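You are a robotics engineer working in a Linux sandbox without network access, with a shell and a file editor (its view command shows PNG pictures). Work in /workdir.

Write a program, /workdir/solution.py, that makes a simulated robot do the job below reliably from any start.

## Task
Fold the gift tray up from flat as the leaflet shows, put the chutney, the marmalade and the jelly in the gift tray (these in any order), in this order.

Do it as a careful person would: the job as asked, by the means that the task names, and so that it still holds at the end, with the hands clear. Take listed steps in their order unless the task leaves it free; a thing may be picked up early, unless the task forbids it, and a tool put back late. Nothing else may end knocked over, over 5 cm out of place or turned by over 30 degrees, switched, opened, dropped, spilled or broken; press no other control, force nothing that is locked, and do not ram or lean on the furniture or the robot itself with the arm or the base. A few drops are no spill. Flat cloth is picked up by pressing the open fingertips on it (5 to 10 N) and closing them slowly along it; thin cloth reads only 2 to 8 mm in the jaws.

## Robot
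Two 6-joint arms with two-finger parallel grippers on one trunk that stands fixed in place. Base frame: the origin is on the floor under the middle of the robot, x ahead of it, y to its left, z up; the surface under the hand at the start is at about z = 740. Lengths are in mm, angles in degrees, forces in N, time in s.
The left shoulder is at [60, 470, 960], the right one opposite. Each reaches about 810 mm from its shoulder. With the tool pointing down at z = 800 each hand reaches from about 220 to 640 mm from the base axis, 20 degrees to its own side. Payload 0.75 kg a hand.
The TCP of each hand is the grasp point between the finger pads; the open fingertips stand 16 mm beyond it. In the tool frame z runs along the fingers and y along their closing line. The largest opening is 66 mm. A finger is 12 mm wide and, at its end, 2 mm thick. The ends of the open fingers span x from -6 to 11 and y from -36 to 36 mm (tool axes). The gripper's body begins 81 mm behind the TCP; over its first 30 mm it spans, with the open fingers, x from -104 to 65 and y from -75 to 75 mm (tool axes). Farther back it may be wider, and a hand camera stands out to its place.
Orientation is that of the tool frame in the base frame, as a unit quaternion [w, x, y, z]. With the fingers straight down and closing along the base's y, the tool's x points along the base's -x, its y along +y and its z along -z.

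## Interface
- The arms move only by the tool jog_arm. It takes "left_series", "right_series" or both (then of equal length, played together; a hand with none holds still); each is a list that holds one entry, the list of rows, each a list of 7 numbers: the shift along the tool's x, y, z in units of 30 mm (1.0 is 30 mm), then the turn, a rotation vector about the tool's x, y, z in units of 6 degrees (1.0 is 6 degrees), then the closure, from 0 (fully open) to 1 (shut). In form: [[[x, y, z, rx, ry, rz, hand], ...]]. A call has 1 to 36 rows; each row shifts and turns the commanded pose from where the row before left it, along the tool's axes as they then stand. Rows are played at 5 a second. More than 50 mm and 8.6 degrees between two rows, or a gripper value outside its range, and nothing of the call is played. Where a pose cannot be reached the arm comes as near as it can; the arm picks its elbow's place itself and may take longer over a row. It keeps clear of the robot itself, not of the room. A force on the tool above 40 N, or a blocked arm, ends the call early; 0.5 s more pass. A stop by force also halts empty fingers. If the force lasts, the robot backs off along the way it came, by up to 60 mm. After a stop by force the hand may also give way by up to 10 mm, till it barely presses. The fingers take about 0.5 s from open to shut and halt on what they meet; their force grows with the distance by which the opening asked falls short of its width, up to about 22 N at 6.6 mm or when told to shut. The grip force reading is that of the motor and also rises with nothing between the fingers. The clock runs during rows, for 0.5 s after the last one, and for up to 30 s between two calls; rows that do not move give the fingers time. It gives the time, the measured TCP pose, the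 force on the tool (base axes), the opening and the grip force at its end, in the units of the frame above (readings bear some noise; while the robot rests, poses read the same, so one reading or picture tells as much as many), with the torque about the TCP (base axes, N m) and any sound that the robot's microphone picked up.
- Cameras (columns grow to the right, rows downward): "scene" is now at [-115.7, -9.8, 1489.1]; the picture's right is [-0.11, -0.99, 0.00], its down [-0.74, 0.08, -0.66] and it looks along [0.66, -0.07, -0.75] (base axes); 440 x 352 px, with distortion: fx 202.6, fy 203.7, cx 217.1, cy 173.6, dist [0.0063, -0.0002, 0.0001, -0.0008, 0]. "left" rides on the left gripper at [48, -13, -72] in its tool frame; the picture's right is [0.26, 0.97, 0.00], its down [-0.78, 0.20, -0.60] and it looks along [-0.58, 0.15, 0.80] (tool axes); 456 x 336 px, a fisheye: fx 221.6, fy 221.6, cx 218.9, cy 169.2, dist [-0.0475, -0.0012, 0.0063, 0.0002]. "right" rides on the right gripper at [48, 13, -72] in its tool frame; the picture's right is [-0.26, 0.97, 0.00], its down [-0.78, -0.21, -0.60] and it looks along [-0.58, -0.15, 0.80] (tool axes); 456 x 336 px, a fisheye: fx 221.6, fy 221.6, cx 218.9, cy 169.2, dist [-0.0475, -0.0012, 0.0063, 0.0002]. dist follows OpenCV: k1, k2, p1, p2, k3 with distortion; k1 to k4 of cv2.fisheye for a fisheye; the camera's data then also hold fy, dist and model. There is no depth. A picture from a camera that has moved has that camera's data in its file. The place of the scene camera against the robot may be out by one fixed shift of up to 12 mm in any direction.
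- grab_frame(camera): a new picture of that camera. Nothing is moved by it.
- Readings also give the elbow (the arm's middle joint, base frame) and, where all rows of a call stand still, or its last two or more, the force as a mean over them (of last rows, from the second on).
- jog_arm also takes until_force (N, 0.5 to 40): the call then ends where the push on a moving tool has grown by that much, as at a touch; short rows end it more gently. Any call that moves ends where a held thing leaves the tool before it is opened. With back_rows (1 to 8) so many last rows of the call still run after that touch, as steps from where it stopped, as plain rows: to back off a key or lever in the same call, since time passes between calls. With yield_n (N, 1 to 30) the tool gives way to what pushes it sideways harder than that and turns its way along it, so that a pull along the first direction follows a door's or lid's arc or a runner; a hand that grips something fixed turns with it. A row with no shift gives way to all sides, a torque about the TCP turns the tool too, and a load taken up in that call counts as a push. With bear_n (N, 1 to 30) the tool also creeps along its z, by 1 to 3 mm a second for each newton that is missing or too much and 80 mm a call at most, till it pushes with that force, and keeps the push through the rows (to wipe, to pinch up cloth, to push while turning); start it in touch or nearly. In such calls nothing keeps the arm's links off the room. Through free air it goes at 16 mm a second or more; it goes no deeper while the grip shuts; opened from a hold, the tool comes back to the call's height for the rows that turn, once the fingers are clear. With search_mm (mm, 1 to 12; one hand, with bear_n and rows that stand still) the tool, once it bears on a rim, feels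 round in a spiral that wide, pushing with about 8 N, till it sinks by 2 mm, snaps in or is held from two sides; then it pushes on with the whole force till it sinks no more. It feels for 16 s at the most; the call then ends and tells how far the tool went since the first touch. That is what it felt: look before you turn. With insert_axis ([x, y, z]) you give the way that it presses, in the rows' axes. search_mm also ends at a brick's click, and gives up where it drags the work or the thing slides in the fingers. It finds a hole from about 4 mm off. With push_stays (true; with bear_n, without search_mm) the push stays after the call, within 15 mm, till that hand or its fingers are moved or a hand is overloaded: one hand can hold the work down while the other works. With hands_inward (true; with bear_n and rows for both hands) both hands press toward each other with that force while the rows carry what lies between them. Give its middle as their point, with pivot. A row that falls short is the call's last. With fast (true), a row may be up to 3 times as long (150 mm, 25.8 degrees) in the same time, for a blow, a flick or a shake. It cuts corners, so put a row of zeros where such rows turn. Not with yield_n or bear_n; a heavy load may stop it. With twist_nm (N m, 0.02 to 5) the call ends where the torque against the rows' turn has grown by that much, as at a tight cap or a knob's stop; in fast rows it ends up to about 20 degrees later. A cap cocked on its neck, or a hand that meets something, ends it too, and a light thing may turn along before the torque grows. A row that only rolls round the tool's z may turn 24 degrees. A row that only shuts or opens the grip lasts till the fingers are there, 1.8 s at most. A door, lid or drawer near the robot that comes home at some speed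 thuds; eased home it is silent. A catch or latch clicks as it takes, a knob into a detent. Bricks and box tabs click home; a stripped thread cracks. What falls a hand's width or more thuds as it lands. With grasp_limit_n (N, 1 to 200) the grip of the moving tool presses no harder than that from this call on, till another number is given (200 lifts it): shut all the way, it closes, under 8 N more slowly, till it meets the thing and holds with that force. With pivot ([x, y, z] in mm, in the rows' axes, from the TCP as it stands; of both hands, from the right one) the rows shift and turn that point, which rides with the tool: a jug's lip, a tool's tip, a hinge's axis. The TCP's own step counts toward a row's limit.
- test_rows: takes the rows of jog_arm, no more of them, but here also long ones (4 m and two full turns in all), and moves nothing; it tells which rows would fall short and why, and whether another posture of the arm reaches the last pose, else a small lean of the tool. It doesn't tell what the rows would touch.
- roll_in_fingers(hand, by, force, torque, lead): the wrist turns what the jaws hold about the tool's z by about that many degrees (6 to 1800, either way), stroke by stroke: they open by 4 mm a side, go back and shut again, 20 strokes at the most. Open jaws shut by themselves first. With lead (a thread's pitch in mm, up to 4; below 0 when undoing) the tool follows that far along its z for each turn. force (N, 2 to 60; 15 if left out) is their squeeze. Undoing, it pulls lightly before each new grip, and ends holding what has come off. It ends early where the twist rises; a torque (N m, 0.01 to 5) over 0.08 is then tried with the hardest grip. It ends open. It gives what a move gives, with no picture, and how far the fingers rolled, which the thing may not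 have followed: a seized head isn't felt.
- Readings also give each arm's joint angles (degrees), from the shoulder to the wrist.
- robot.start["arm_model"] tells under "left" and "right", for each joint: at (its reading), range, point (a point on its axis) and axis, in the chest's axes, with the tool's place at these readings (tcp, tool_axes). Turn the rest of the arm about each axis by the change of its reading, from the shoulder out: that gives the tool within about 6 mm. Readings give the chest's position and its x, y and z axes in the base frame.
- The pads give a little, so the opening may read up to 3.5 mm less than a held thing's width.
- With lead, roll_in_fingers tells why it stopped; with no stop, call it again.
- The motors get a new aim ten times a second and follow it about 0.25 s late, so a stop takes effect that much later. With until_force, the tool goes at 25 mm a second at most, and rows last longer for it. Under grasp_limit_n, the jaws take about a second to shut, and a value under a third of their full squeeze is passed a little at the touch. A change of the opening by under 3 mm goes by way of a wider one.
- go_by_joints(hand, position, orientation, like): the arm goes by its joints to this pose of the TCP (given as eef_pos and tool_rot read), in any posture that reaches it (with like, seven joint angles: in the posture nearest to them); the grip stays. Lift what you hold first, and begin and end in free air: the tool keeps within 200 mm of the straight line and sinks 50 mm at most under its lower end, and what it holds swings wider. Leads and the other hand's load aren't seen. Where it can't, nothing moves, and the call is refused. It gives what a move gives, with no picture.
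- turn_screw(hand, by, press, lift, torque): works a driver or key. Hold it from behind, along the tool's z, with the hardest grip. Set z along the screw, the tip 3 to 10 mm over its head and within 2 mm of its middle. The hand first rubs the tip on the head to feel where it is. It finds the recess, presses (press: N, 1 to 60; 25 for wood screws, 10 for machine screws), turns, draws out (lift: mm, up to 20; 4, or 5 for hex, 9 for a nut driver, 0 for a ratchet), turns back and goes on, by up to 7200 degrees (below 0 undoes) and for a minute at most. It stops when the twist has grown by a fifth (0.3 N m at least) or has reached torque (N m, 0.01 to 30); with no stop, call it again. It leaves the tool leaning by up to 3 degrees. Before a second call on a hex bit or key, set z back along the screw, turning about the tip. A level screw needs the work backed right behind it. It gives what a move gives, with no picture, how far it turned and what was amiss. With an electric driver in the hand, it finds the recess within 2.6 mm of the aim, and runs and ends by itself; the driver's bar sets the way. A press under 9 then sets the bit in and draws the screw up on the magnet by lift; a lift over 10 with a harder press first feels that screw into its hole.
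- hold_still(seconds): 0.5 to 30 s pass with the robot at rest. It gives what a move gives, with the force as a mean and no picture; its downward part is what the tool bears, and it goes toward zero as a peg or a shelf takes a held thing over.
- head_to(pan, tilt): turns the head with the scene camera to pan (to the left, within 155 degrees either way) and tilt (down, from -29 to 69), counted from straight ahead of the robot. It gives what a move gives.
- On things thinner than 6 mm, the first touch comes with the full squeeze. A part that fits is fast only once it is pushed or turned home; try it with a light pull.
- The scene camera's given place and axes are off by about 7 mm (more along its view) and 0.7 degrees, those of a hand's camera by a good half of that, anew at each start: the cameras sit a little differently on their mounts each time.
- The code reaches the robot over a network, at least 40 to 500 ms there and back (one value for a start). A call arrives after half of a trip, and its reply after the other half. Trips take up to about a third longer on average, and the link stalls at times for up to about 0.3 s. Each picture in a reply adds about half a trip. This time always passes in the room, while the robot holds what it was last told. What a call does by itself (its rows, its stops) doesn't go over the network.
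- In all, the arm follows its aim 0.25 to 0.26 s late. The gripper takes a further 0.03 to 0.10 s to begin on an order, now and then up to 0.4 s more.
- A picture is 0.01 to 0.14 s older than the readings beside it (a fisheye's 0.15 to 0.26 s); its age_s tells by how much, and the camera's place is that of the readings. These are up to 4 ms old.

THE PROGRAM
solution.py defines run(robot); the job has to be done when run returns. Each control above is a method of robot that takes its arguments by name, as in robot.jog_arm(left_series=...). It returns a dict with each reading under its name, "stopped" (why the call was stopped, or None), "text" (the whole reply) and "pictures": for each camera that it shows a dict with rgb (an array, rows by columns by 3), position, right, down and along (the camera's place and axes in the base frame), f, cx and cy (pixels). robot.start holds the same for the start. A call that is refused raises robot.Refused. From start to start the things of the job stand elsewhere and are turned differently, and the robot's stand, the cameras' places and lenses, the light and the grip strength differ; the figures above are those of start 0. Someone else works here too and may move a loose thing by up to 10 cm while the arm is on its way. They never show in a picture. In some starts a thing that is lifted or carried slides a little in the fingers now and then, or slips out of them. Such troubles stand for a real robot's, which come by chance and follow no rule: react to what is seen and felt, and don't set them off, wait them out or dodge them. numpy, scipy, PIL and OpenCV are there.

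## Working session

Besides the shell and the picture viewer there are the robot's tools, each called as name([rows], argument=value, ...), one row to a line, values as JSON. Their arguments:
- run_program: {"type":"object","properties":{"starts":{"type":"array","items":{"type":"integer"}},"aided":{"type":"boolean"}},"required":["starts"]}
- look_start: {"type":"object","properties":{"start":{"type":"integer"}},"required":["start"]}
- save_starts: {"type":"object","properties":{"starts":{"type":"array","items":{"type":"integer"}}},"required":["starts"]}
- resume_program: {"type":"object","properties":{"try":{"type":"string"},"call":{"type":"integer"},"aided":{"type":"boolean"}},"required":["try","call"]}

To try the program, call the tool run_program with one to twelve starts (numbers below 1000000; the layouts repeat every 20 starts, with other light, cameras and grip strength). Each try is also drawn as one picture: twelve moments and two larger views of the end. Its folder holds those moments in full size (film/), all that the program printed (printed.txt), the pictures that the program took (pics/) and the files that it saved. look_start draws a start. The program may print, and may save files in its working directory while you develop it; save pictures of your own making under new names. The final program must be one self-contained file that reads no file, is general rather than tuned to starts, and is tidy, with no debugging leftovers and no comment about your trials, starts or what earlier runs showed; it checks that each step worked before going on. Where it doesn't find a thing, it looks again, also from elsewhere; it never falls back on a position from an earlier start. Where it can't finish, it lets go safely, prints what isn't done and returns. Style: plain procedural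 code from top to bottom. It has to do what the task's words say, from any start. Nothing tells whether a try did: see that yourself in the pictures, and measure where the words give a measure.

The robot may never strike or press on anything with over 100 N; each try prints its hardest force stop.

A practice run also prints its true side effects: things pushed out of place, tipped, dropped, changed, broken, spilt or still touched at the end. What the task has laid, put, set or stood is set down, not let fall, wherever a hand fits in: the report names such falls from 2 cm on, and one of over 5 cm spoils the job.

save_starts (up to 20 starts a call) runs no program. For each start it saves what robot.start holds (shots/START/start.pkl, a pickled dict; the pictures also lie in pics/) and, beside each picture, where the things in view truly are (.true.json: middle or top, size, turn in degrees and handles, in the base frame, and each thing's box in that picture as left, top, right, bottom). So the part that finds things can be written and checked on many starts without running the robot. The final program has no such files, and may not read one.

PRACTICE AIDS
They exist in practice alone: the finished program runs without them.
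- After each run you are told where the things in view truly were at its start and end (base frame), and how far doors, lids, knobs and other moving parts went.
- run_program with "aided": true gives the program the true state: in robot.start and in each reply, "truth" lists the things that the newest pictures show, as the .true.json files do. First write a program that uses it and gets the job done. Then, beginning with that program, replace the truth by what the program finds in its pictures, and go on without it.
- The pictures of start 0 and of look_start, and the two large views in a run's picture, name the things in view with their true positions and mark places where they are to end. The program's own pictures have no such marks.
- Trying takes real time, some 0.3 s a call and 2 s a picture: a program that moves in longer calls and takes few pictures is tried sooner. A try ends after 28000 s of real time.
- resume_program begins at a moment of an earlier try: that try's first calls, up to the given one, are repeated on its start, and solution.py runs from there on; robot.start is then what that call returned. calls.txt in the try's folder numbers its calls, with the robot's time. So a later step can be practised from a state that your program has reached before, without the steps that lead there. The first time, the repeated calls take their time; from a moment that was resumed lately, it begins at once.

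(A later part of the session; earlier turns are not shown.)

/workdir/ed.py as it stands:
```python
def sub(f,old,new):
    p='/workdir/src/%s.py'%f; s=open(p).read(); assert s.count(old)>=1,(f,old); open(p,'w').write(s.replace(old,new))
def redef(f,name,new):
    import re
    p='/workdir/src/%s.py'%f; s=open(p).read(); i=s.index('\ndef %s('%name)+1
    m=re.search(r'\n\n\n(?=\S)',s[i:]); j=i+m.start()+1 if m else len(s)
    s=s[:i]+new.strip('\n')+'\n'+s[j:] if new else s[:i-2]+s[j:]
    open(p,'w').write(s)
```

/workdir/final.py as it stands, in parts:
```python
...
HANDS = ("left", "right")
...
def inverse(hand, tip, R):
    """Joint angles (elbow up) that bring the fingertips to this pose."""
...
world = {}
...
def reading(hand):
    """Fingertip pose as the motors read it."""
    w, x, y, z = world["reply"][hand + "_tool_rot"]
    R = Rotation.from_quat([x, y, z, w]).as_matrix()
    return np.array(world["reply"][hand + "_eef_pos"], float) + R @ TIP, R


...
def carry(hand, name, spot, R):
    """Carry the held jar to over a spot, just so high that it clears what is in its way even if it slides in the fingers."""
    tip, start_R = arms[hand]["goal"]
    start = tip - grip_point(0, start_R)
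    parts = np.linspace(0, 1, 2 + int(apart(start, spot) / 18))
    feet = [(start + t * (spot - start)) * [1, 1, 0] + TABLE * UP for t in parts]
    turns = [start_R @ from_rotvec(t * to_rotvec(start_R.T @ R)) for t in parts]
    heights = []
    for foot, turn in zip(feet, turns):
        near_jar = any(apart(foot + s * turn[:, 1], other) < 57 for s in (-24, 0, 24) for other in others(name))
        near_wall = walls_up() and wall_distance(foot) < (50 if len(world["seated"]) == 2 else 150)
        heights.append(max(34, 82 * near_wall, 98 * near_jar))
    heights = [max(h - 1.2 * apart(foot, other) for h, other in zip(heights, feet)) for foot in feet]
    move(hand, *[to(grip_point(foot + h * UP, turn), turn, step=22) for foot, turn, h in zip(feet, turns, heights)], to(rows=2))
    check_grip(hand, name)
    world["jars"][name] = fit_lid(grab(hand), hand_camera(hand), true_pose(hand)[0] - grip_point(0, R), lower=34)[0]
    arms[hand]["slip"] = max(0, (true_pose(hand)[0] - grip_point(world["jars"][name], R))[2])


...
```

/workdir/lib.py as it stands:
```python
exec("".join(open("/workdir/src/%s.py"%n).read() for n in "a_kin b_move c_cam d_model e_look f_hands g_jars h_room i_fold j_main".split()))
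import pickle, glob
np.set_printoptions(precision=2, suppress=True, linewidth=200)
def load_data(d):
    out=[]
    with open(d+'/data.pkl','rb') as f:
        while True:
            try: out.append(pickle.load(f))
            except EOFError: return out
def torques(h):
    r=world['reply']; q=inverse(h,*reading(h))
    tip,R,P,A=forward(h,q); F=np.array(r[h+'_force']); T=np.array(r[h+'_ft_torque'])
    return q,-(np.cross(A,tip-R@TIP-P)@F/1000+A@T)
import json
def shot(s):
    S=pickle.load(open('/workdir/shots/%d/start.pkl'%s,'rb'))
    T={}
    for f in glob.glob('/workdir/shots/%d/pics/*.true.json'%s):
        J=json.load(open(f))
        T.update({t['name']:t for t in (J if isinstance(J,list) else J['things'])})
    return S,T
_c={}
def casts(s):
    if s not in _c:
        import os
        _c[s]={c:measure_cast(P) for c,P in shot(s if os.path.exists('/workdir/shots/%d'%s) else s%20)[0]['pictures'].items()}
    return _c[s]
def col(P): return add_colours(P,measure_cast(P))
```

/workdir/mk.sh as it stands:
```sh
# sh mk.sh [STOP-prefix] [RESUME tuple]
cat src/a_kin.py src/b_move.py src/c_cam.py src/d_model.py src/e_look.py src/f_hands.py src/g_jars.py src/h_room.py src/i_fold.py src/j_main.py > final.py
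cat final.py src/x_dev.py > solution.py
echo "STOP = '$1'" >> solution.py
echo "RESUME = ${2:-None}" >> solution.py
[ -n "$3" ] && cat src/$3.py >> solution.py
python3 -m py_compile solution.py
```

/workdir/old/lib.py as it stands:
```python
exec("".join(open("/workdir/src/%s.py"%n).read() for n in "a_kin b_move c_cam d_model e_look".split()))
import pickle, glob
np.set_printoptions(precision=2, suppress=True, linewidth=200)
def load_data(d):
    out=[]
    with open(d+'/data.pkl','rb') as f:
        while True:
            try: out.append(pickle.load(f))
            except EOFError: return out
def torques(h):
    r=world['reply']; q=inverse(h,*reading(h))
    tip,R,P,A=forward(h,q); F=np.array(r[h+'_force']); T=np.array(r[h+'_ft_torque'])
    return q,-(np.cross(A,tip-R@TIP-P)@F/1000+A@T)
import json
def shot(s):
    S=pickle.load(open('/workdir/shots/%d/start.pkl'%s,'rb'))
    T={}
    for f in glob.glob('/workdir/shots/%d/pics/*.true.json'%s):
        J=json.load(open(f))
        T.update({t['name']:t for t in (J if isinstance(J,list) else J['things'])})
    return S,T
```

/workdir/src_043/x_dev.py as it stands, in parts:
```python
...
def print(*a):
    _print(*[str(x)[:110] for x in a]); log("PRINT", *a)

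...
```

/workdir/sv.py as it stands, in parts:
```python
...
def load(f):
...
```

```bash
cd /workdir; sed -n 350,400p runs/044_start177/log.txt | cut -c1-150; cat sv.py; RAW=1 python3 sv.py 3 1 044:177:76,77,78,79,80,81
```

```text
#316 look_round:1 l[-103 429 220] e[0 1 0] w66 r[-73 -432 223] e[0 0 3] w66 | 
  survey 74 err[-1 -2  1] edge 219 [-8 -2] [-6  0] [-6 -1] 
#318 pick_up:1 r[143 -444 88] e[-2 0 -2] w66 | 
  jar 75 r jelly moved 6.6 err [ 1. -1.] dz5.4
#320 pick_up:7 r[152 -443 78] e[2 2 1] w66 | 
#321 settle:10 r[150 -446 76] e[-1 -1 -1] w66 | 
  jar 76 r jelly moved 0.8 err [-0. -1.] dz4.2
#323 pick_up:12 r[148 -443 33] e[-2 0 -2] w66 | 
#324 pick_up:13 r[149 -443 32] e[-2 1 -2] w42 | 
#325 carry:13 r[109 -317 69] e[107 -320 -48] w0 | jel[502 -337 763 91] !! ['stopped in row 12 (right hand): the held thing left the tool; the commande
PRINT put the jelly in: the jelly is not in the right hand
#326 take_stock:5 l[-103 429 220] e[0 0 0] w66 | 
#327 let_go:5 l[-103 429 220] e[0 0 0] w66 | 
#328 take_stock:5 r[109 -318 69] e[0 0 0] w0 | 
#329 let_go:5 r[109 -318 69] e[0 0 0] w66 | 
#330 let_go:7 l[-102 429 221] e[1 0 1] w66 | 
#331 let_go:7 r[110 -318 107] e[1 0 2] w66 | 
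#332 look_round:1 l[-103 426 219] e[-1 -2 -1] w66 r[-74 -432 221] e[-1 0 1] w66 | 
  survey 77 err[-1 -2  1] edge 219 [-9 -2] [-6  0] [-33  23] 
#334 pick_up:1 r[94 -311 87] e[-1 -2 -3] w66 | 
  jar 78 r jelly moved 22.6 err [-34.   0.] dz-1.8
#336 pick_up:7 r[95 -332 77] e[0 0 1] w66 | 
  jar 79 r jelly moved 5.8 err [-36.  -5.] dz-2.0
#338 pick_up:12 r[89 -337 32] e[-3 0 -3] w66 | 
#339 pick_up:13 r[88 -338 31] e[-4 -1 -4] w0 | 
PRINT put the jelly in: the jelly is not in the right hand
#340 take_stock:5 l[-102 425 220] e[0 0 0] w66 | 
#341 let_go:5 l[-102 425 220] e[0 0 0] w66 | 
#342 take_stock:5 r[88 -338 31] e[0 0 0] w0 | 
#343 let_go:5 r[88 -339 31] e[0 -1 0] w66 | 
#344 let_go:7 l[-101 426 220] e[1 0 0] w66 | 
#345 let_go:7 r[89 -339 107] e[1 -1 2] w66 | 
#346 look_round:1 l[-102 427 219] e[1 -1 -1] w66 r[-75 -435 221] e[-1 -3 1] w66 | 
  survey 80 err[-1 -2  1] edge 219 [-9 -1] [-6  0] [-33  23] 
#348 pick_up:1 r[94 -310 87] e[-1 -1 -3] w66 | 
  jar 81 r jelly moved 21.4 err [-33.   2.] dz-1.8
#350 pick_up:7 r[94 -330 73] e[-1 0 -4] w66 | 
#351 settle:10 r[98 -328 81] e[3 2 4] w66 | 
#352 settle:10 r[93 -331 74] e[-2 -1 -2] w66 | 
#353 settle:10 r[98 -330 80] e[2 0 4] w66 | 
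  jar 82 r jelly moved 7.0 err [-35.  -5.] dz-2.0
#355 pick_up:7 r[94 -337 77] e[0 0 1] w66 | 
  jar 83 r jelly moved 2.6 err [-37.  -6.] dz-2.8
#357 pick_up:12 r[89 -339 33] e[-2 -1 -2] w66 | 
#358 pick_up:13 r[89 -339 32] e[-3 -1 -2] w0 | 
PRINT put the jelly in: the jelly is not in the right hand
#359 take_stock:5 l[-101 427 220] e[0 0 0] w66 | 
#360 let_go:5 l[-101 427 220] e[0 0 0] w66 | 
#361 take_stock:5 r[88 -340 32] e[0 0 0] w0 | 
#362 let_go:5 r[89 -340 32] e[0 0 0] w66 | 
#363 let_go:7 l[-100 427 220] e[1 0 0] w66 | 
from lib import *
import sys,os
def load(f):
    S=pickle.load(open(f,'rb')); world.clear(); world.update(S['world']); arms.clear(); arms.update(S['arms'])
    for h in HANDS: arms[h].setdefault('errors',[np.r_[arms[h]['shift'][2],to_rotvec(arms[h]['twist'])]]*4)
    if 'casts' not in world: world['casts']=casts(int(f.split('start')[1].split('/')[0]))
    for h in HANDS: arms[h].setdefault('spins',[])
    if os.environ.get('TRUE'): world['angles']=S['A'].copy()
    class R:
        def grab_frame(self,camera): return {'pictures':{camera:dict(S['pic'])}}
    world['robot']=R(); return S
def draw(f,scale=1):
    S=load(f); h=S['cam']; P=S['pic']; im=cv2.resize(P['rgb'][...,::-1],None,fx=scale,fy=scale,interpolation=cv2.INTER_CUBIC); txt=''
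    def poly(px,c): cv2.polylines(im,[np.round(((px+.5)*scale-.5)*8).astype('i4')],True,c,1,cv2.LINE_AA,3)
    if not os.environ.get('RAW'):
      try:
        if h=='scene': cam=camera_of(P)
        elif isinstance(S['args'],str):
            look_at_jar(h,S['args']); cam=hand_camera(h)
            for z in (0,62): poly(project(P,cam,[world['jars'][S['args']]+z*UP+JAR_RADIUS*rot('z',a)[0] for a in range(0,360,10)]),(0,255,0))
        else:
            F=look(h,*S['args']); txt='%d %.2f'%(F['good'],F['share'])
            px=project(P,F['camera'],mark_points(RINGS,F['angles'])[0])
            for n in range(13): poly(px[RINGS[:,0]==n],(0,160,0))
      except Trouble as t: txt='FAIL'
    if h!='scene': im=im[::-1,::-1].copy()
    cv2.putText(im,f.split('_')[1][5:-5]+' '+f[-7:-4]+h[0]+' '+txt,(4,14),0,0.5,(255,255,0),1)
    return im
if __name__=='__main__':
    # sv.py cols scale run:start:n,n,n ...
    cols,scale=int(sys.argv[1]),float(sys.argv[2]); ims=[]
    for a in sys.argv[3:]:
        r,s,ns=a.split(':')
        ims+=[cv2.resize(draw('runs/%03d_start%s/snap_%03d.pkl'%(int(r),s,int(n)),scale),(int(456*scale),int(336*scale))) for n in ns.split(',')]
    while len(ims)%cols: ims.append(ims[0]*0)
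    cv2.imwrite('v/a.png',np.vstack([np.hstack(ims[i:i+cols]) for i in range(0,len(ims),cols)]))
```

View /workdir/v/a.png

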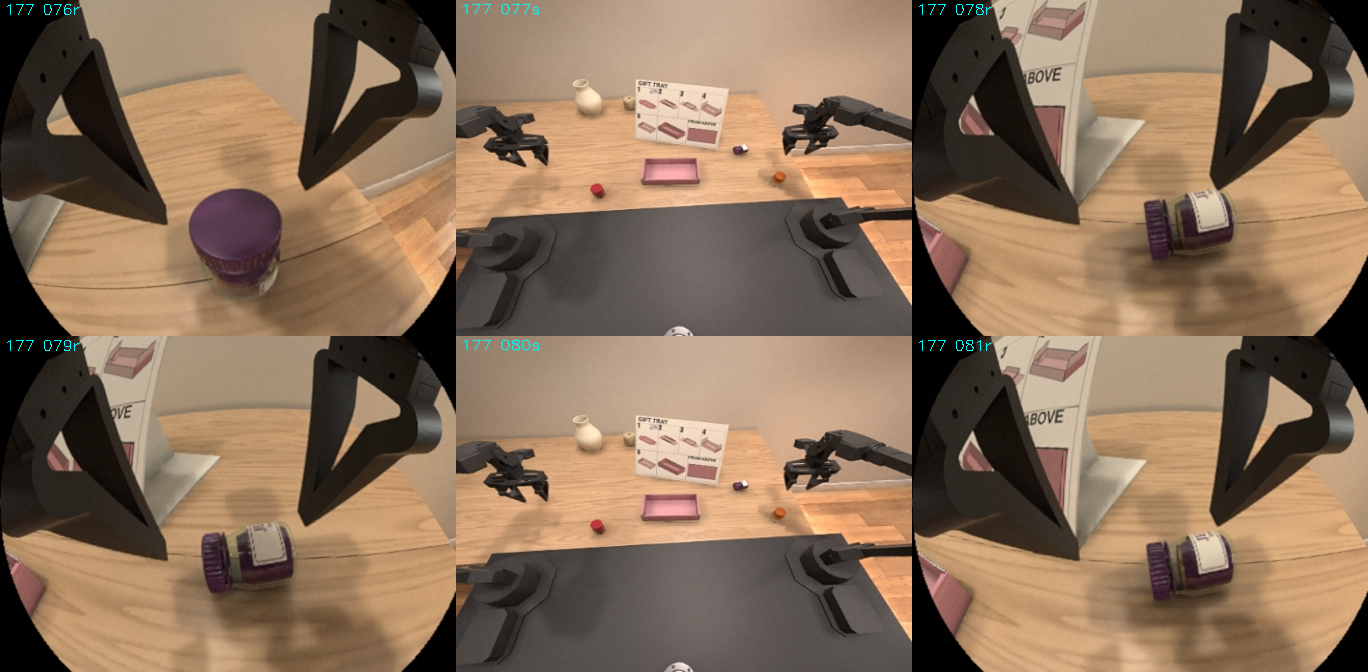

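```bash
cd /workdir; cat lib.py | head -40; python3 - <<'E'
import pickle,json
S=pickle.load(open('shots/0/start.pkl','rb'))
for h in ('left','right'):
    m=S['arm_model'][h]
    print(h,[ (j['range']) for j in (m['joints'] if 'joints' in m else [])] or m.keys())
S=pickle.load(open('runs/044_start177/snap_078.pkl','rb'))
print(S['T']['jelly']); print(S['T']['chutney'])
E
grep -n "left the tool" runs/041_start111/log.txt | cut -c1-200; tail -30 runs/041_start111/log.txt | grep "jar\|survey\|look" | cut -c1-100
```

```text
exec("".join(open("/workdir/src/%s.py"%n).read() for n in "a_kin b_move c_cam d_model e_look f_hands g_jars h_room i_fold j_main".split()))
import pickle, glob
np.set_printoptions(precision=2, suppress=True, linewidth=200)
def load_data(d):
    out=[]
    with open(d+'/data.pkl','rb') as f:
        while True:
            try: out.append(pickle.load(f))
            except EOFError: return out
def torques(h):
    r=world['reply']; q=inverse(h,*reading(h))
    tip,R,P,A=forward(h,q); F=np.array(r[h+'_force']); T=np.array(r[h+'_ft_torque'])
    return q,-(np.cross(A,tip-R@TIP-P)@F/1000+A@T)
import json
def shot(s):
    S=pickle.load(open('/workdir/shots/%d/start.pkl'%s,'rb'))
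    T={}
    for f in glob.glob('/workdir/shots/%d/pics/*.true.json'%s):
        J=json.load(open(f))
        T.update({t['name']:t for t in (J if isinstance(J,list) else J['things'])})
    return S,T
_c={}
def casts(s):
    if s not in _c:
        import os
        _c[s]={c:measure_cast(P) for c,P in shot(s if os.path.exists('/workdir/shots/%d'%s) else s%20)[0]['pictures'].items()}
    return _c[s]
def col(P): return add_colours(P,measure_cast(P))
left dict_keys(['at', 'range', 'point', 'axis', 'slides', 'tcp', 'tool_axes'])
right dict_keys(['at', 'range', 'point', 'axis', 'slides', 'tcp', 'tool_axes'])
{'name': 'jelly', 'centre': [502.0, -337.0, 763.0], 'size': [47.0, 47.0, 62.0], 'yaw': 10.0, 'tilt': 91, 'foot_top_z': [729.0, 797.0]}
{'name': 'chutney', 'centre': [297.0, 295.0, 771.0], 'size': [47.0, 47.0, 62.0], 'yaw': 160.0, 'tilt': 0, 'foot_top_z': [740.0, 802.0]}
245:#218 roll_end:32 r[-2 -115 28] e[-2 3 2] w10 | !! ['stopped in row 2 (right hand): the held thing left the tool; the commanded pose is now the measured one']
277:#248 carry:13 r[-15 -74 110] e[-25 382 50] w0 | mar[397 -3 763 91] !! ['stopped in row 5 (right hand): the held thing left the tool; the commanded pose is now the measured one']
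#297 look_round:1 l[-90 199 221] e[-1 1 1] w66 r[-73 -661 218] e[0 0 -2] w66 | 
  survey 70 err[ 4 15  2] edge 224 [-4 15] [-39   0] [-11  16] 
  jar 71 l marmalade moved 27.8 err [-11.   1.] dz38.6
#307 look_round:1 l[-89 199 221] e[0 1 1] w66 r[-71 -661 224] e[2 0 4] w66 | 
  survey 72 err[ 4 15  2] edge 224 [-5 15] [-39   0] [-11  16] 
  jar 73 l marmalade moved 26.9 err [-12.   1.] dz36.4
```

```bash
cd /workdir; python3 - <<'E'
import pickle,json
S=pickle.load(open('shots/0/start.pkl','rb'))
for h in ('left','right'):
    m=S['arm_model'][h]
    print(h,m['range'],m['at'])
from lib import *
world['reply']=S
for h in HANDS: print(inverse(h,*reading(h)))
E
sed -n 268,290p runs/041_start111/log.txt | cut -c1-150
```

```text
left [[-175.0, 175.0], [-104.0, 70.0], [0.0, 0.0], [2.0, 178.0], [-175.0, 175.0], [-105.0, 126.0], [-175.0, 175.0]] [56.94, 40.89, 0.0, 45.1, 0.05, 95.52, 56.65]
right [[-175.0, 175.0], [-104.0, 70.0], [0.0, 0.0], [2.0, 178.0], [-175.0, 175.0], [-105.0, 126.0], [-175.0, 175.0]] [31.3, -3.03, 0.0, 98.49, 0.03, 85.67, 31.15]
[-56.93  40.79  45.29  -0.04  95.33 -56.7 ]
[31.34 -2.99 98.42 -0.01 85.65 31.22]
#239 pick_up:7 r[-9 -318 76] e[2 0 0] w66 | 
  jar 58 r marmalade moved 0.8 err [2. 5.] dz3.8
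#241 pick_up:12 r[-12 -318 32] e[-1 0 -2] w66 | 
#242 pick_up:13 r[-13 -318 32] e[-2 0 -2] w42 | 
#243 carry:13 r[2 1 101] e[0 -2 -2] w43 | @[391 141 0] mar[393 -4 808 5] 
  look 59 r 60 0.80 err[ 3  4 -1] dz3.3 tw [3.  2.6] 
#245 carry:13 r[-20 -50 94] e[-22 -53 -8] w43 | @[380 215 -3] chu[357 362 771 0] mar[363 77 806 25] 
  look 60 right FAILED
#247 take_stock:6 r[-20 -50 97] e[0 0 3] w43 | mar[363 77 809 23] 
#248 carry:13 r[-15 -74 110] e[-25 382 50] w0 | mar[397 -3 763 91] !! ['stopped in row 5 (right hand): the held thing left the tool; the commanded pos
#249 carry:13 l[-103 286 220] e[-4 2 0] w66 | mar[415 -6 763 91] 
#250 carry:13 r[-13 -120 103] e[-23 336 43] w0 | 
#251 carry:13 r[10 -456 62] e[1 1 2] w0 | 
PRINT put the marmalade in: the marmalade is not in the right hand
#252 take_stock:6 l[-103 286 220] e[0 0 0] w66 | 
#253 let_go:5 l[-103 286 220] e[0 0 0] w66 | 
#254 take_stock:6 r[10 -456 62] e[0 0 0] w0 | 
#255 let_go:5 r[9 -456 62] e[-1 0 0] w66 | 
#256 let_go:7 l[-103 286 220] e[0 0 0] w66 | 
#257 let_go:7 r[11 -455 107] e[1 1 2] w66 | 
#258 look_round:1 l[-98 284 218] e[1 1 -2] w66 r[-84 -576 224] e[1 0 4] w66 | 
  survey 61 err[ 4 15  2] edge 224 [-4 15] [-28  10] [-10  16] 
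#260 pick_up:1 l[7 -228 90] e[-1 -1 1] w66 | 
```

```bash
cd /workdir; python3 - <<'E'
from ed import *
sub('g_jars','max(34, 82','max(42, 82')
E
grep -h "^PRINT" runs/04[34]_*/log.txt | cut -c7-75 | sed 's/row [0-9]*/row/' | sort | uniq -c | sort -rn | head -30; sh mk.sh ""
```

```text
     18 The tray is folded and holds the three jars.
      6 roll the right end in: a pose is out of reach
      6 put the jelly in: the jelly is not in the right hand
      6 loosen the far wall: there is no free place for the jelly
      5 put the marmalade in: the right camera doesn't see the marmalade
      4 roll the left end in: not done yet
      4 raise the far wall: stopped in row (right hand): the force on the 
      3 roll the right end in: stopped in row (right hand): the force on th
      3 loosen the far wall: not done yet
      2 roll the right end in: stopped in row (right hand): the force on t
      2 roll the right end in: not done yet
      2 raise the far wall: not done yet
      2 loosen the left end: not done yet
      2 Stopped: could not roll the right end in. Not done: folding the tray,
      1 roll the left end in: there is no room to fold the tray
      1 roll the left end in: stopped in row (right hand): the force on the
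      1 raise the near wall: stopped in row (right hand): the force on the 
      1 raise the near wall: stopped in row (right hand): the force on the
      1 raise the far wall: the left camera doesn't make out the tray
      1 put the marmalade in: the marmalade is not in the right hand
      1 fold the right ears in: stopped in row (right hand): the force on 
      1 fold the left ears in: stopped in row (right hand): the force on t
      1 fold the left ears in: stopped in row (left hand): the force on th
      1 Stopped: could not roll the left end in. Not done: folding the tray, 
      1 Stopped: could not put the marmalade in. Not done: putting the chutne
      1 Stopped: could not put the jelly in. Not done: putting the chutney in
      1 Stopped: could not loosen the far wall. Not done: folding the tray, p
```

run_program(starts=[180,181,182,183,184,185,186,187,188,189,190,191], aided=true)

```text
start 180: the program ran to its end; ended at 885 s after 370 calls; force stops 1, the hardest at 40 N; side effects: none; picture: runs/048_start180/film.png
truly, at the start (base frame, mm): gift tray middle [491.0, -93.0, 741.0], turned 85.0 degrees; chutney middle [351.0, 295.0, 771.0], turned 95.0 degrees; gift tray inside top [487.0, -92.0, 743.0], turned 85.0 degrees; marmalade middle [350.0, -330.0, 771.0], turned 153.0 degrees; jelly middle [350.0, -498.0, 771.0], turned 42.0 degrees; gift tray right back ear middle [422.0, 56.0, 741.0], turned to -0.0 degrees (shut 90.0, open 0.0); gift tray left inner wall middle [475.0, -287.0, 741.0], turned to -0.0 degrees (shut 90.0, open 0.0); gift tray left wall top middle [477.0, -262.0, 741.0], turned to -0.0 degrees (shut 90.0, open 0.0); gift tray left back ear middle [399.0, -229.0, 741.0], turned to 0.0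 degrees (shut 90.0, open 0.0); gift tray back wall middle [409.0, -86.0, 741.0], turned to -0.0 degrees (shut 90.0, open 0.0); gift tray right outer wall middle [502.0, 50.0, 741.0], turned to 0.0 degrees (shut 90.0, open 0.0); gift tray right wall top middle [504.0, 76.0, 741.0], turned to -0.0 degrees (shut 90.0, open 0.0); gift tray right inner wall middle [506.0, 101.0, 741.0], turned to -0.0 degrees (shut 90.0, open 0.0); gift tray left outer wall middle [479.0, -236.0, 741.0], turned to 0.0 degrees (shut 90.0, open 0.0); gift tray left front ear middle [560.0, -242.0, 741.0], turned to -0.0 degrees (shut 90.0, open 0.0); gift tray right front ear middle [582.0, 43.0, 741.0], turned to 0.0 degrees (shut 90.0, open 0.0)
truly, at the end (base frame, mm): gift tray middle [400.0, -7.0, 741.0], turned 87.0 degrees; chutney middle [406.0, 60.0, 774.0], turned 67.0 degrees; gift tray inside top [396.0, -7.0, 743.0], turned 87.0 degrees; marmalade middle [406.0, -10.0, 774.0], turned 178.0 degrees; jelly middle [399.0, -76.0, 774.0], turned 96.0 degrees; gift tray left wall top middle [393.0, -125.0, 786.0], turned to 90.4 degrees (shut 90.0, open 0.0); gift tray left outer wall middle [393.0, -128.0, 764.0], turned to 89.3 degrees (shut 90.0, open 0.0); gift tray left inner wall middle [393.0, -121.0, 764.0], turned to 88.7 degrees (shut 90.0, open 0.0); gift tray right wall top middle [406.0, 110.0, 786.0], turned to 89.7 degrees (shut 90.0, open 0.0); gift tray right back ear middle [372.0, 112.0, 764.0], turned to 89.5 degrees (shut 90.0, open 0.0); gift tray left front ear middle [428.0, -127.0, 764.0], turned to 89.5 degrees (shut 90.0, open 0.0); gift tray right outer wall middle [407.0, 113.0, 764.0], turned to 89.3 degrees (shut 90.0, open 0.0); gift tray right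 inner wall middle [406.0, 106.0, 764.0], turned to 89.4 degrees (shut 90.0, open 0.0); gift tray right front ear middle [441.0, 108.0, 764.0], turned to 89.5 degrees (shut 90.0, open 0.0)
truly, parts that move: gift tray right back ear turns from 90 (shut) to 0 (open) degrees: -0 at the start, -73.1 to 168.8 on the way, 89.5 at the end; gift tray left inner wall turns from 90 (shut) to 0 (open) degrees: -0 at the start, -0 to 109 on the way, 88.7 at the end; gift tray left wall top turns from 90 (shut) to 0 (open) degrees: -0 at the start, -0.1 to 98.2 on the way, 90.4 at the end; gift tray left back ear turns from 90 (shut) to 0 (open) degrees: 0 at the start, -73.1 to 161.6 on the way, 89.5 at the end; gift tray back wall turns from 90 (shut) to 0 (open) degrees: -0 at the start, -0 to 159.5 on the way, 87.8 at the end; gift tray right outer wall turns from 90 (shut) to 0 (open) degrees: 0 at the start, 0 to 89.6 on the way, 89.3 at the end; gift tray right wall top turns from 90 (shut) to 0 (open) degrees: -0 at the start, -0.1 to 97.9 on the way, 89.7 at the end; gift tray right inner wall turns from 90 (shut) to 0 (open) degrees: -0 at the start, -0 to 102.2 on the way, 89.4 at the end
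roll the left end in: stopped in row 5 (right hand): the force on the tool passed its limit at 40 N (the readi
put the marmalade in: the marmalade found no place to stand
The tray is folded and holds the three jars.

start 181: the program ran to its end; ended at 866 s after 331 calls; force stops 1, the hardest at 40 N; side effects: none; picture: runs/048_start181/film.png
truly, at the start (base frame, mm): gift tray middle [450.0, -56.0, 741.0], turned -52.0 degrees; chutney middle [508.0, 376.0, 771.0], turned -123.0 degrees; gift tray inside top [454.0, -54.0, 743.0], turned -52.0 degrees; marmalade middle [412.0, -390.0, 771.0], turned 8.0 degrees; jelly middle [584.0, -380.0, 771.0], turned -107.0 degrees; gift tray right front ear middle [475.0, -218.0, 741.0], turned to 0.0 degrees (shut 90.0, open 0.0); gift tray left front ear middle [299.0, 7.0, 741.0], turned to -0.0 degrees (shut 90.0, open 0.0); gift tray left wall top middle [346.0, 78.0, 741.0], turned to -0.0 degrees (shut 90.0, open 0.0); gift tray left inner wall middle [331.0, 98.0, 741.0], turned to -0.0 degrees (shut 90.0, open 0.0); gift tray left outer wall middle [362.0, 57.0, 741.0], turned to 0.0 degrees (shut 90.0, open 0.0); gift tray front wall middle [386.0, -106.0, 741.0], turned to -0.0 degrees (shut 90.0, open 0.0); gift tray right outer wall middle [539.0, -169.0, 741.0], turned to 0.0 degrees (shut 90.0, open 0.0); gift tray right wall top middle [555.0, -190.0, 741.0], turned to -0.0 degrees (shut 90.0, open 0.0); gift tray right inner wall middle [570.0, -210.0, 741.0], turned to -0.0 degrees (shut 90.0, open 0.0); gift tray left back ear middle [426.0, 106.0, 741.0], turned to 0.0 degrees (shut 90.0, open 0.0); gift tray back wall middle [515.0, -6.0, 741.0], turned to -0.0 degrees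 (shut 90.0, open 0.0)
truly, at the end (base frame, mm): gift tray middle [398.0, 7.0, 741.0], turned -94.0 degrees; chutney middle [403.0, 75.0, 774.0], turned -175.0 degrees; gift tray inside top [402.0, 7.0, 743.0], turned -94.0 degrees; marmalade middle [396.0, -58.0, 774.0], turned 45.0 degrees; jelly middle [399.0, 7.0, 774.0], turned -62.0 degrees; gift tray left wall top middle [406.0, 125.0, 786.0], turned to 89.5 degrees (shut 90.0, open 0.0); gift tray left front ear middle [372.0, 127.0, 763.0], turned to 89.5 degrees (shut 90.0, open 0.0); gift tray right wall top middle [390.0, -110.0, 786.0], turned to 89.7 degrees (shut 90.0, open 0.0); gift tray left outer wall middle [406.0, 128.0, 764.0], turned to 89.3 degrees (shut 90.0, open 0.0); gift tray left inner wall middle [405.0, 121.0, 764.0], turned to 89.6 degrees (shut 90.0, open 0.0); gift tray right outer wall middle [390.0, -114.0, 764.0], turned to 89.3 degrees (shut 90.0, open 0.0); gift tray right inner wall middle [390.0, -107.0, 764.0], turned to 89.4 degrees (shut 90.0, open 0.0); gift tray right back ear middle [425.0, -113.0, 764.0], turned to 89.5 degrees (shut 90.0, open 0.0)
truly, parts that move: gift tray right front ear turns from 90 (shut) to 0 (open) degrees: 0 at the start, -76.1 to 163.1 on the way, 89.5 at the end; gift tray left front ear turns from 90 (shut) to 0 (open) degrees: -0 at the start, -76.1 to 172 on the way, 89.5 at the end; gift tray left wall top turns from 90 (shut) to 0 (open) degrees: -0 at the start, -0 to 98.2 on the way, 89.5 at the end; gift tray left inner wall turns from 90 (shut) to 0 (open) degrees: -0 at the start, -0.1 to 110 on the way, 89.6 at the end; gift tray left outer wall turns from 90 (shut) to 0 (open) degrees: 0 at the start, -0.1 to 90.6 on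 the way, 89.3 at the end; gift tray front wall turns from 90 (shut) to 0 (open) degrees: -0 at the start, -0 to 160.4 on the way, 89.5 at the end; gift tray right outer wall turns from 90 (shut) to 0 (open) degrees: 0 at the start, 0 to 89.8 on the way, 89.3 at the end; gift tray right wall top turns from 90 (shut) to 0 (open) degrees: -0 at the start, -0.1 to 98.4 on the way, 89.7 at the end
raise the near wall: stopped in row 13 (right hand): the force on the tool passed its limit at 40 N (the readi
The tray is folded and holds the three jars.

start 182: the program ran to its end; ended at 876 s after 372 calls; force stops 0; side effects: none; picture: runs/048_start182/film.png
truly, at the start (base frame, mm): gift tray middle [406.0, 103.0, 741.0], turned -109.0 degrees; chutney middle [321.0, 325.0, 771.0], turned -19.0 degrees; gift tray inside top [410.0, 102.0, 743.0], turned -109.0 degrees; marmalade middle [570.0, 15.0, 771.0], turned 26.0 degrees; jelly middle [348.0, -235.0, 771.0], turned -138.0 degrees; gift tray right wall top middle [351.0, -57.0, 741.0], turned to -0.0 degrees (shut 90.0, open 0.0); gift tray right inner wall middle [342.0, -81.0, 741.0], turned to -0.0 degrees (shut 90.0, open 0.0); gift tray right outer wall middle [359.0, -33.0, 741.0], turned to 0.0 degrees (shut 90.0, open 0.0); gift tray right front ear middle [283.0, -6.0, 741.0], turned to 0.0 degrees (shut 90.0, open 0.0); gift tray right back ear middle [435.0, -58.0, 741.0], turned to -0.0 degrees (shut 90.0, open 0.0); gift tray left front ear middle [377.0, 264.0, 741.0], turned to -0.0 degrees (shut 90.0, open 0.0); gift tray front wall middle [329.0, 130.0, 741.0], turned to -0.0 degrees (shut 90.0, open 0.0); gift tray back wall middle [483.0, 76.0, 741.0], turned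 to -0.0 degrees (shut 90.0, open 0.0); gift tray left outer wall middle [453.0, 239.0, 741.0], turned to 0.0 degrees (shut 90.0, open 0.0); gift tray left wall top middle [461.0, 263.0, 741.0], turned to -0.0 degrees (shut 90.0, open 0.0); gift tray left inner wall middle [469.0, 287.0, 741.0], turned to -0.0 degrees (shut 90.0, open 0.0)
truly, at the end (base frame, mm): gift tray middle [387.0, 10.0, 741.0], turned -94.0 degrees; chutney middle [395.0, 73.0, 774.0], turned -70.0 degrees; gift tray inside top [391.0, 10.0, 743.0], turned -94.0 degrees; marmalade middle [391.0, 10.0, 774.0], turned 62.0 degrees; jelly middle [381.0, -55.0, 774.0], turned -111.0 degrees; gift tray left wall top middle [396.0, 128.0, 786.0], turned to 90.0 degrees (shut 90.0, open 0.0); gift tray left outer wall middle [396.0, 131.0, 764.0], turned to 89.3 degrees (shut 90.0, open 0.0); gift tray left inner wall middle [396.0, 124.0, 764.0], turned to 89.1 degrees (shut 90.0, open 0.0); gift tray right wall top middle [377.0, -107.0, 786.0], turned to 91.4 degrees (shut 90.0, open 0.0); gift tray right outer wall middle [377.0, -110.0, 764.0], turned to 89.3 degrees (shut 90.0, open 0.0); gift tray right inner wall middle [378.0, -103.0, 764.0], turned to 87.7 degrees (shut 90.0, open 0.0); gift tray right back ear middle [412.0, -110.0, 764.0], turned to 89.5 degrees (shut 90.0, open 0.0)
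truly, parts that move: gift tray right wall top turns from 90 (shut) to 0 (open) degrees: -0 at the start, -0.1 to 98.9 on the way, 91.4 at the end; gift tray right inner wall turns from 90 (shut) to 0 (open) degrees: -0 at the start, -0 to 110.1 on the way, 87.7 at the end; gift tray right outer wall turns from 90 (shut) to 0 (open) degrees: 0 at the start, -0.1 to 90.5 on the way, 89.3 at the end; gift tray right front ear turns from 90 (shut) to 0 (open) degrees: 0 at the start, -77.6 to 165 on the way, 89.5 at the end; gift tray right back ear turns from 90 (shut) to 0 (open) degrees: -0 at the start, -74.4 to 170 on the way, 89.5 at the end; gift tray left front ear turns from 90 (shut) to 0 (open) degrees: -0 at the start, -77.6 to 172 on the way, 89.5 at the end; gift tray front wall turns from 90 (shut) to 0 (open) degrees: -0 at the start, -0 to 160.6 on the way, 89.2 at the end; gift tray back wall turns from 90 (shut) to 0 (open) degrees: -0 at the start, -0 to 159.9 on the way, 87 at the end
loosen the far wall: not done yet
The tray is folded and holds the three jars.

start 183: the program ran to its end; ended at 867 s after 321 calls; force stops 0; side effects: none; picture: runs/048_start183/film.png
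truly, at the start (base frame, mm): gift tray middle [407.0, -40.0, 741.0], turned 117.0 degrees; chutney middle [294.0, 260.0, 771.0], turned 179.0 degrees; gift tray inside top [403.0, -41.0, 743.0], turned 117.0 degrees; marmalade middle [399.0, -308.0, 771.0], turned -144.0 degrees; jelly middle [621.0, -388.0, 771.0], turned 175.0 degrees; gift tray right outer wall middle [342.0, 88.0, 741.0], turned to 0.0 degrees (shut 90.0, open 0.0); gift tray right wall top middle [330.0, 112.0, 741.0], turned to -0.0 degrees (shut 90.0, open 0.0); gift tray right inner wall middle [319.0, 134.0, 741.0], turned to -0.0 degrees (shut 90.0, open 0.0); gift tray right back ear middle [271.0, 52.0, 741.0], turned to -0.0 degrees (shut 90.0, open 0.0); gift tray right front ear middle [414.0, 124.0, 741.0], turned to 0.0 degrees (shut 90.0, open 0.0); gift tray back wall middle [334.0, -76.0, 741.0], turned to -0.0 degrees (shut 90.0, open 0.0); gift tray front wall middle [480.0, -3.0, 741.0], turned to -0.0 degrees (shut 90.0, open 0.0); gift tray left back ear middle [400.0, -203.0, 741.0], turned to 0.0 degrees (shut 90.0, open 0.0); gift tray left wall top middle [483.0, -191.0, 741.0], turned to -0.0 degrees (shut 90.0, open 0.0); gift tray left inner wall middle [495.0, -213.0, 741.0], turned to -0.0 degrees (shut 90.0, open 0.0); gift tray left outer wall middle [472.0, -168.0, 741.0], turned to 0.0 degrees (shut 90.0, open 0.0)
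truly, at the end (base frame, mm): gift tray middle [392.0, 0.0, 741.0], turned 96.0 degrees; chutney middle [383.0, 65.0, 774.0], turned 174.0 degrees; gift tray inside top [388.0, 0.0, 743.0], turned 96.0 degrees; marmalade middle [393.0, 4.0, 774.0], turned -118.0 degrees; jelly middle [397.0, -64.0, 774.0], turned -127.0 degrees; gift tray right wall top middle [379.0, 118.0, 786.0], turned to 90.5 degrees (shut 90.0, open 0.0); gift tray right outer wall middle [379.0, 121.0, 764.0], turned to 89.3 degrees (shut 90.0, open 0.0); gift tray right inner wall middle [380.0, 114.0, 764.0], turned to 88.6 degrees (shut 90.0, open 0.0); gift tray left wall top middle [404.0, -117.0, 786.0], turned to 90.4 degrees (shut 90.0, open 0.0); gift tray left outer wall middle [404.0, -120.0, 764.0], turned to 89.3 degrees (shut 90.0, open 0.0); gift tray left inner wall middle [403.0, -113.0, 764.0], turned to 88.7 degrees (shut 90.0, open 0.0); gift tray left front ear middle [438.0, -113.0, 764.0], turned to 89.5 degrees (shut 90.0, open 0.0)
truly, parts that move: gift tray right outer wall turns from 90 (shut) to 0 (open) degrees: 0 at the start, -0.1 to 90 on the way, 89.3 at the end; gift tray right wall top turns from 90 (shut) to 0 (open) degrees: -0 at the start, -0 to 98.4 on the way, 90.5 at the end; gift tray right inner wall turns from 90 (shut) to 0 (open) degrees: -0 at the start, -0 to 109.5 on the way, 88.6 at the end; gift tray right back ear turns from 90 (shut) to 0 (open) degrees: -0 at the start, -75.3 to 172 on the way, 89.5 at the end; gift tray right front ear turns from 90 (shut) to 0 (open) degrees: 0 at the start, -74.7 to 172 on the way, 89.5 at the end; gift tray back wall turns from 90 (shut) to 0 (open) degrees: -0 at the start, -0.1 to 160 on the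 way, 89.6 at the end; gift tray front wall turns from 90 (shut) to 0 (open) degrees: -0 at the start, -0 to 160.5 on the way, 86.8 at the end; gift tray left back ear turns from 90 (shut) to 0 (open) degrees: 0 at the start, -75.3 to 163.9 on the way, 89.5 at the end
The tray is folded and holds the three jars.

start 184: the program ran to its end; ended at 851 s after 316 calls; force stops 0; side effects: none; picture: runs/048_start184/film.png
truly, at the start (base frame, mm): gift tray middle [472.0, -28.0, 741.0], turned 74.0 degrees; chutney middle [328.0, 214.0, 771.0], turned 35.0 degrees; gift tray inside top [468.0, -27.0, 743.0], turned 74.0 degrees; marmalade middle [350.0, -241.0, 771.0], turned -160.0 degrees; jelly middle [558.0, -337.0, 771.0], turned -43.0 degrees; gift tray left inner wall middle [420.0, -216.0, 741.0], turned to -0.0 degrees (shut 90.0, open 0.0); gift tray left back ear middle [356.0, -145.0, 741.0], turned to 0.0 degrees (shut 90.0, open 0.0); gift tray left wall top middle [426.0, -192.0, 741.0], turned to -0.0 degrees (shut 90.0, open 0.0); gift tray left outer wall middle [433.0, -167.0, 741.0], turned to 0.0 degrees (shut 90.0, open 0.0); gift tray left front ear middle [511.0, -188.0, 741.0], turned to -0.0 degrees (shut 90.0, open 0.0); gift tray back wall middle [393.0, -6.0, 741.0], turned to -0.0 degrees (shut 90.0, open 0.0); gift tray right back ear middle [433.0, 131.0, 741.0], turned to -0.0 degrees (shut 90.0, open 0.0); gift tray front wall middle [551.0, -50.0, 741.0], turned to -0.0 degrees (shut 90.0, open 0.0); gift tray right outer wall middle [510.0, 110.0, 741.0], turned to 0.0 degrees (shut 90.0, open 0.0); gift tray right wall top middle [517.0, 135.0, 741.0], turned to -0.0 degrees (shut 90.0, open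 0.0); gift tray right inner wall middle [524.0, 159.0, 741.0], turned to -0.0 degrees (shut 90.0, open 0.0)
truly, at the end (base frame, mm): gift tray middle [390.0, -1.0, 741.0], turned 85.0 degrees; chutney middle [399.0, 64.0, 774.0], turned 12.0 degrees; gift tray inside top [386.0, -1.0, 743.0], turned 85.0 degrees; marmalade middle [388.0, -68.0, 774.0], turned -149.0 degrees; jelly middle [393.0, -2.0, 774.0], turned -4.0 degrees; gift tray left wall top middle [381.0, -118.0, 786.0], turned to 89.8 degrees (shut 90.0, open 0.0); gift tray right wall top middle [399.0, 116.0, 787.0], turned to 89.0 degrees (shut 90.0, open 0.0); gift tray left outer wall middle [380.0, -122.0, 764.0], turned to 89.3 degrees (shut 90.0, open 0.0); gift tray right outer wall middle [399.0, 120.0, 764.0], turned to 89.3 degrees (shut 90.0, open 0.0); gift tray left inner wall middle [381.0, -115.0, 764.0], turned to 89.3 degrees (shut 90.0, open 0.0); gift tray right inner wall middle [399.0, 113.0, 764.0], turned to 90.1 degrees (shut 90.0, open 0.0); gift tray left front ear middle [415.0, -121.0, 764.0], turned to 89.5 degrees (shut 90.0, open 0.0); gift tray right front ear middle [433.0, 114.0, 764.0], turned to 89.5 degrees (shut 90.0, open 0.0)
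truly, parts that move: gift tray left inner wall turns from 90 (shut) to 0 (open) degrees: -0 at the start, -0 to 108.4 on the way, 89.3 at the end; gift tray left back ear turns from 90 (shut) to 0 (open) degrees: 0 at the start, -75.7 to 160.2 on the way, 89.5 at the end; gift tray left wall top turns from 90 (shut) to 0 (open) degrees: -0 at the start, -0.1 to 99.2 on the way, 89.8 at the end; gift tray left outer wall turns from 90 (shut) to 0 (open) degrees: 0 at the start, 0 to 90.4 on the way, 89.3 at the end; gift tray left front ear turns from 90 (shut) to 0 (open) degrees: -0 at the start, -75.6 to 172 on the way, 89.5 at the end; gift tray back wall turns from 90 (shut) to 0 (open) degrees: -0 at the start, -0 to 160.1 on the way, 88.9 at the end; gift tray right back ear turns from 90 (shut) to 0 (open) degrees: -0 at the start, -75.7 to 172 on the way, 89.5 at the end; gift tray front wall turns from 90 (shut) to 0 (open) degrees: -0 at the start, -0 to 160.1 on the way, 87.7 at the end
The tray is folded and holds the three jars.

start 185: the program ran to its end; ended at 832 s after 338 calls; force stops 1, the hardest at 40 N; side effects: none; picture: runs/048_start185/film.png
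truly, at the start (base frame, mm): gift tray middle [503.0, 22.0, 741.0], turned -79.0 degrees; chutney middle [574.0, 400.0, 771.0], turned 115.0 degrees; gift tray inside top [507.0, 23.0, 743.0], turned -79.0 degrees; marmalade middle [320.0, 33.0, 771.0], turned 25.0 degrees; jelly middle [353.0, -216.0, 771.0], turned -105.0 degrees; gift tray left inner wall middle [464.0, 213.0, 741.0], turned to -0.0 degrees (shut 90.0, open 0.0); gift tray left wall top middle [469.0, 188.0, 741.0], turned to -0.0 degrees (shut 90.0, open 0.0); gift tray left outer wall middle [475.0, 162.0, 741.0], turned to 0.0 degrees (shut 90.0, open 0.0); gift tray left front ear middle [396.0, 146.0, 741.0], turned to -0.0 degrees (shut 90.0, open 0.0); gift tray left back ear middle [553.0, 178.0, 741.0], turned to 0.0 degrees (shut 90.0, open 0.0); gift tray right front ear middle [452.0, -134.0, 741.0], turned to 0.0 degrees (shut 90.0, open 0.0); gift tray front wall middle [423.0, 6.0, 741.0], turned to -0.0 degrees (shut 90.0, open 0.0); gift tray right outer wall middle [531.0, -119.0, 741.0], turned to 0.0 degrees (shut 90.0, open 0.0); gift tray right wall top middle [536.0, -144.0, 741.0], turned to -0.0 degrees (shut 90.0, open 0.0); gift tray right inner wall middle [541.0, -169.0, 741.0], turned to -0.0 degrees (shut 90.0, open 0.0); gift tray back wall middle [583.0, 38.0, 741.0], turned to -0.0 degrees (shut 90.0, open 0.0)
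truly, at the end (base frame, mm): gift tray middle [398.0, 8.0, 741.0], turned -83.0 degrees; chutney middle [387.0, 78.0, 774.0], turned 56.0 degrees; gift tray inside top [402.0, 8.0, 743.0], turned -83.0 degrees; marmalade middle [399.0, 9.0, 774.0], turned 64.0 degrees; jelly middle [409.0, -57.0, 774.0], turned -70.0 degrees; gift tray left wall top middle [383.0, 125.0, 786.0], turned to 90.3 degrees (shut 90.0, open 0.0); gift tray left outer wall middle [383.0, 128.0, 764.0], turned to 89.3 degrees (shut 90.0, open 0.0); gift tray left front ear middle [349.0, 120.0, 764.0], turned to 89.5 degrees (shut 90.0, open 0.0); gift tray left inner wall middle [383.0, 121.0, 764.0], turned to 88.8 degrees (shut 90.0, open 0.0); gift tray right wall top middle [413.0, -109.0, 786.0], turned to 89.9 degrees (shut 90.0, open 0.0); gift tray right outer wall middle [413.0, -112.0, 764.0], turned to 89.3 degrees (shut 90.0, open 0.0); gift tray right inner wall middle [412.0, -105.0, 764.0], turned to 89.2 degrees (shut 90.0, open 0.0); gift tray right back ear middle [447.0, -104.0, 764.0], turned to 89.5 degrees (shut 90.0, open 0.0)
truly, parts that move: gift tray left inner wall turns from 90 (shut) to 0 (open) degrees: -0 at the start, -0 to 109.2 on the way, 88.8 at the end; gift tray left wall top turns from 90 (shut) to 0 (open) degrees: -0 at the start, -0.1 to 98.1 on the way, 90.3 at the end; gift tray left outer wall turns from 90 (shut) to 0 (open) degrees: 0 at the start, 0 to 89.9 on the way, 89.3 at the end; gift tray left front ear turns from 90 (shut) to 0 (open) degrees: -0 at the start, -76.7 to 172 on the way, 89.5 at the end; gift tray left back ear turns from 90 (shut) to 0 (open) degrees: 0 at the start, -68.9 to 172 on the way, 89.5 at the end; gift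 tray right front ear turns from 90 (shut) to 0 (open) degrees: 0 at the start, -76.7 to 168.4 on the way, 89.5 at the end; gift tray front wall turns from 90 (shut) to 0 (open) degrees: -0 at the start, -0 to 160.4 on the way, 87.9 at the end; gift tray right outer wall turns from 90 (shut) to 0 (open) degrees: 0 at the start, 0 to 89.8 on the way, 89.3 at the end
raise the far wall: stopped in row 6 (right hand): the force on the tool passed its limit at 40 N (the reading
The tray is folded and holds the three jars.

start 186: the program ran to its end; ended at 846 s after 320 calls; force stops 0; side effects: none; picture: runs/048_start186/film.png
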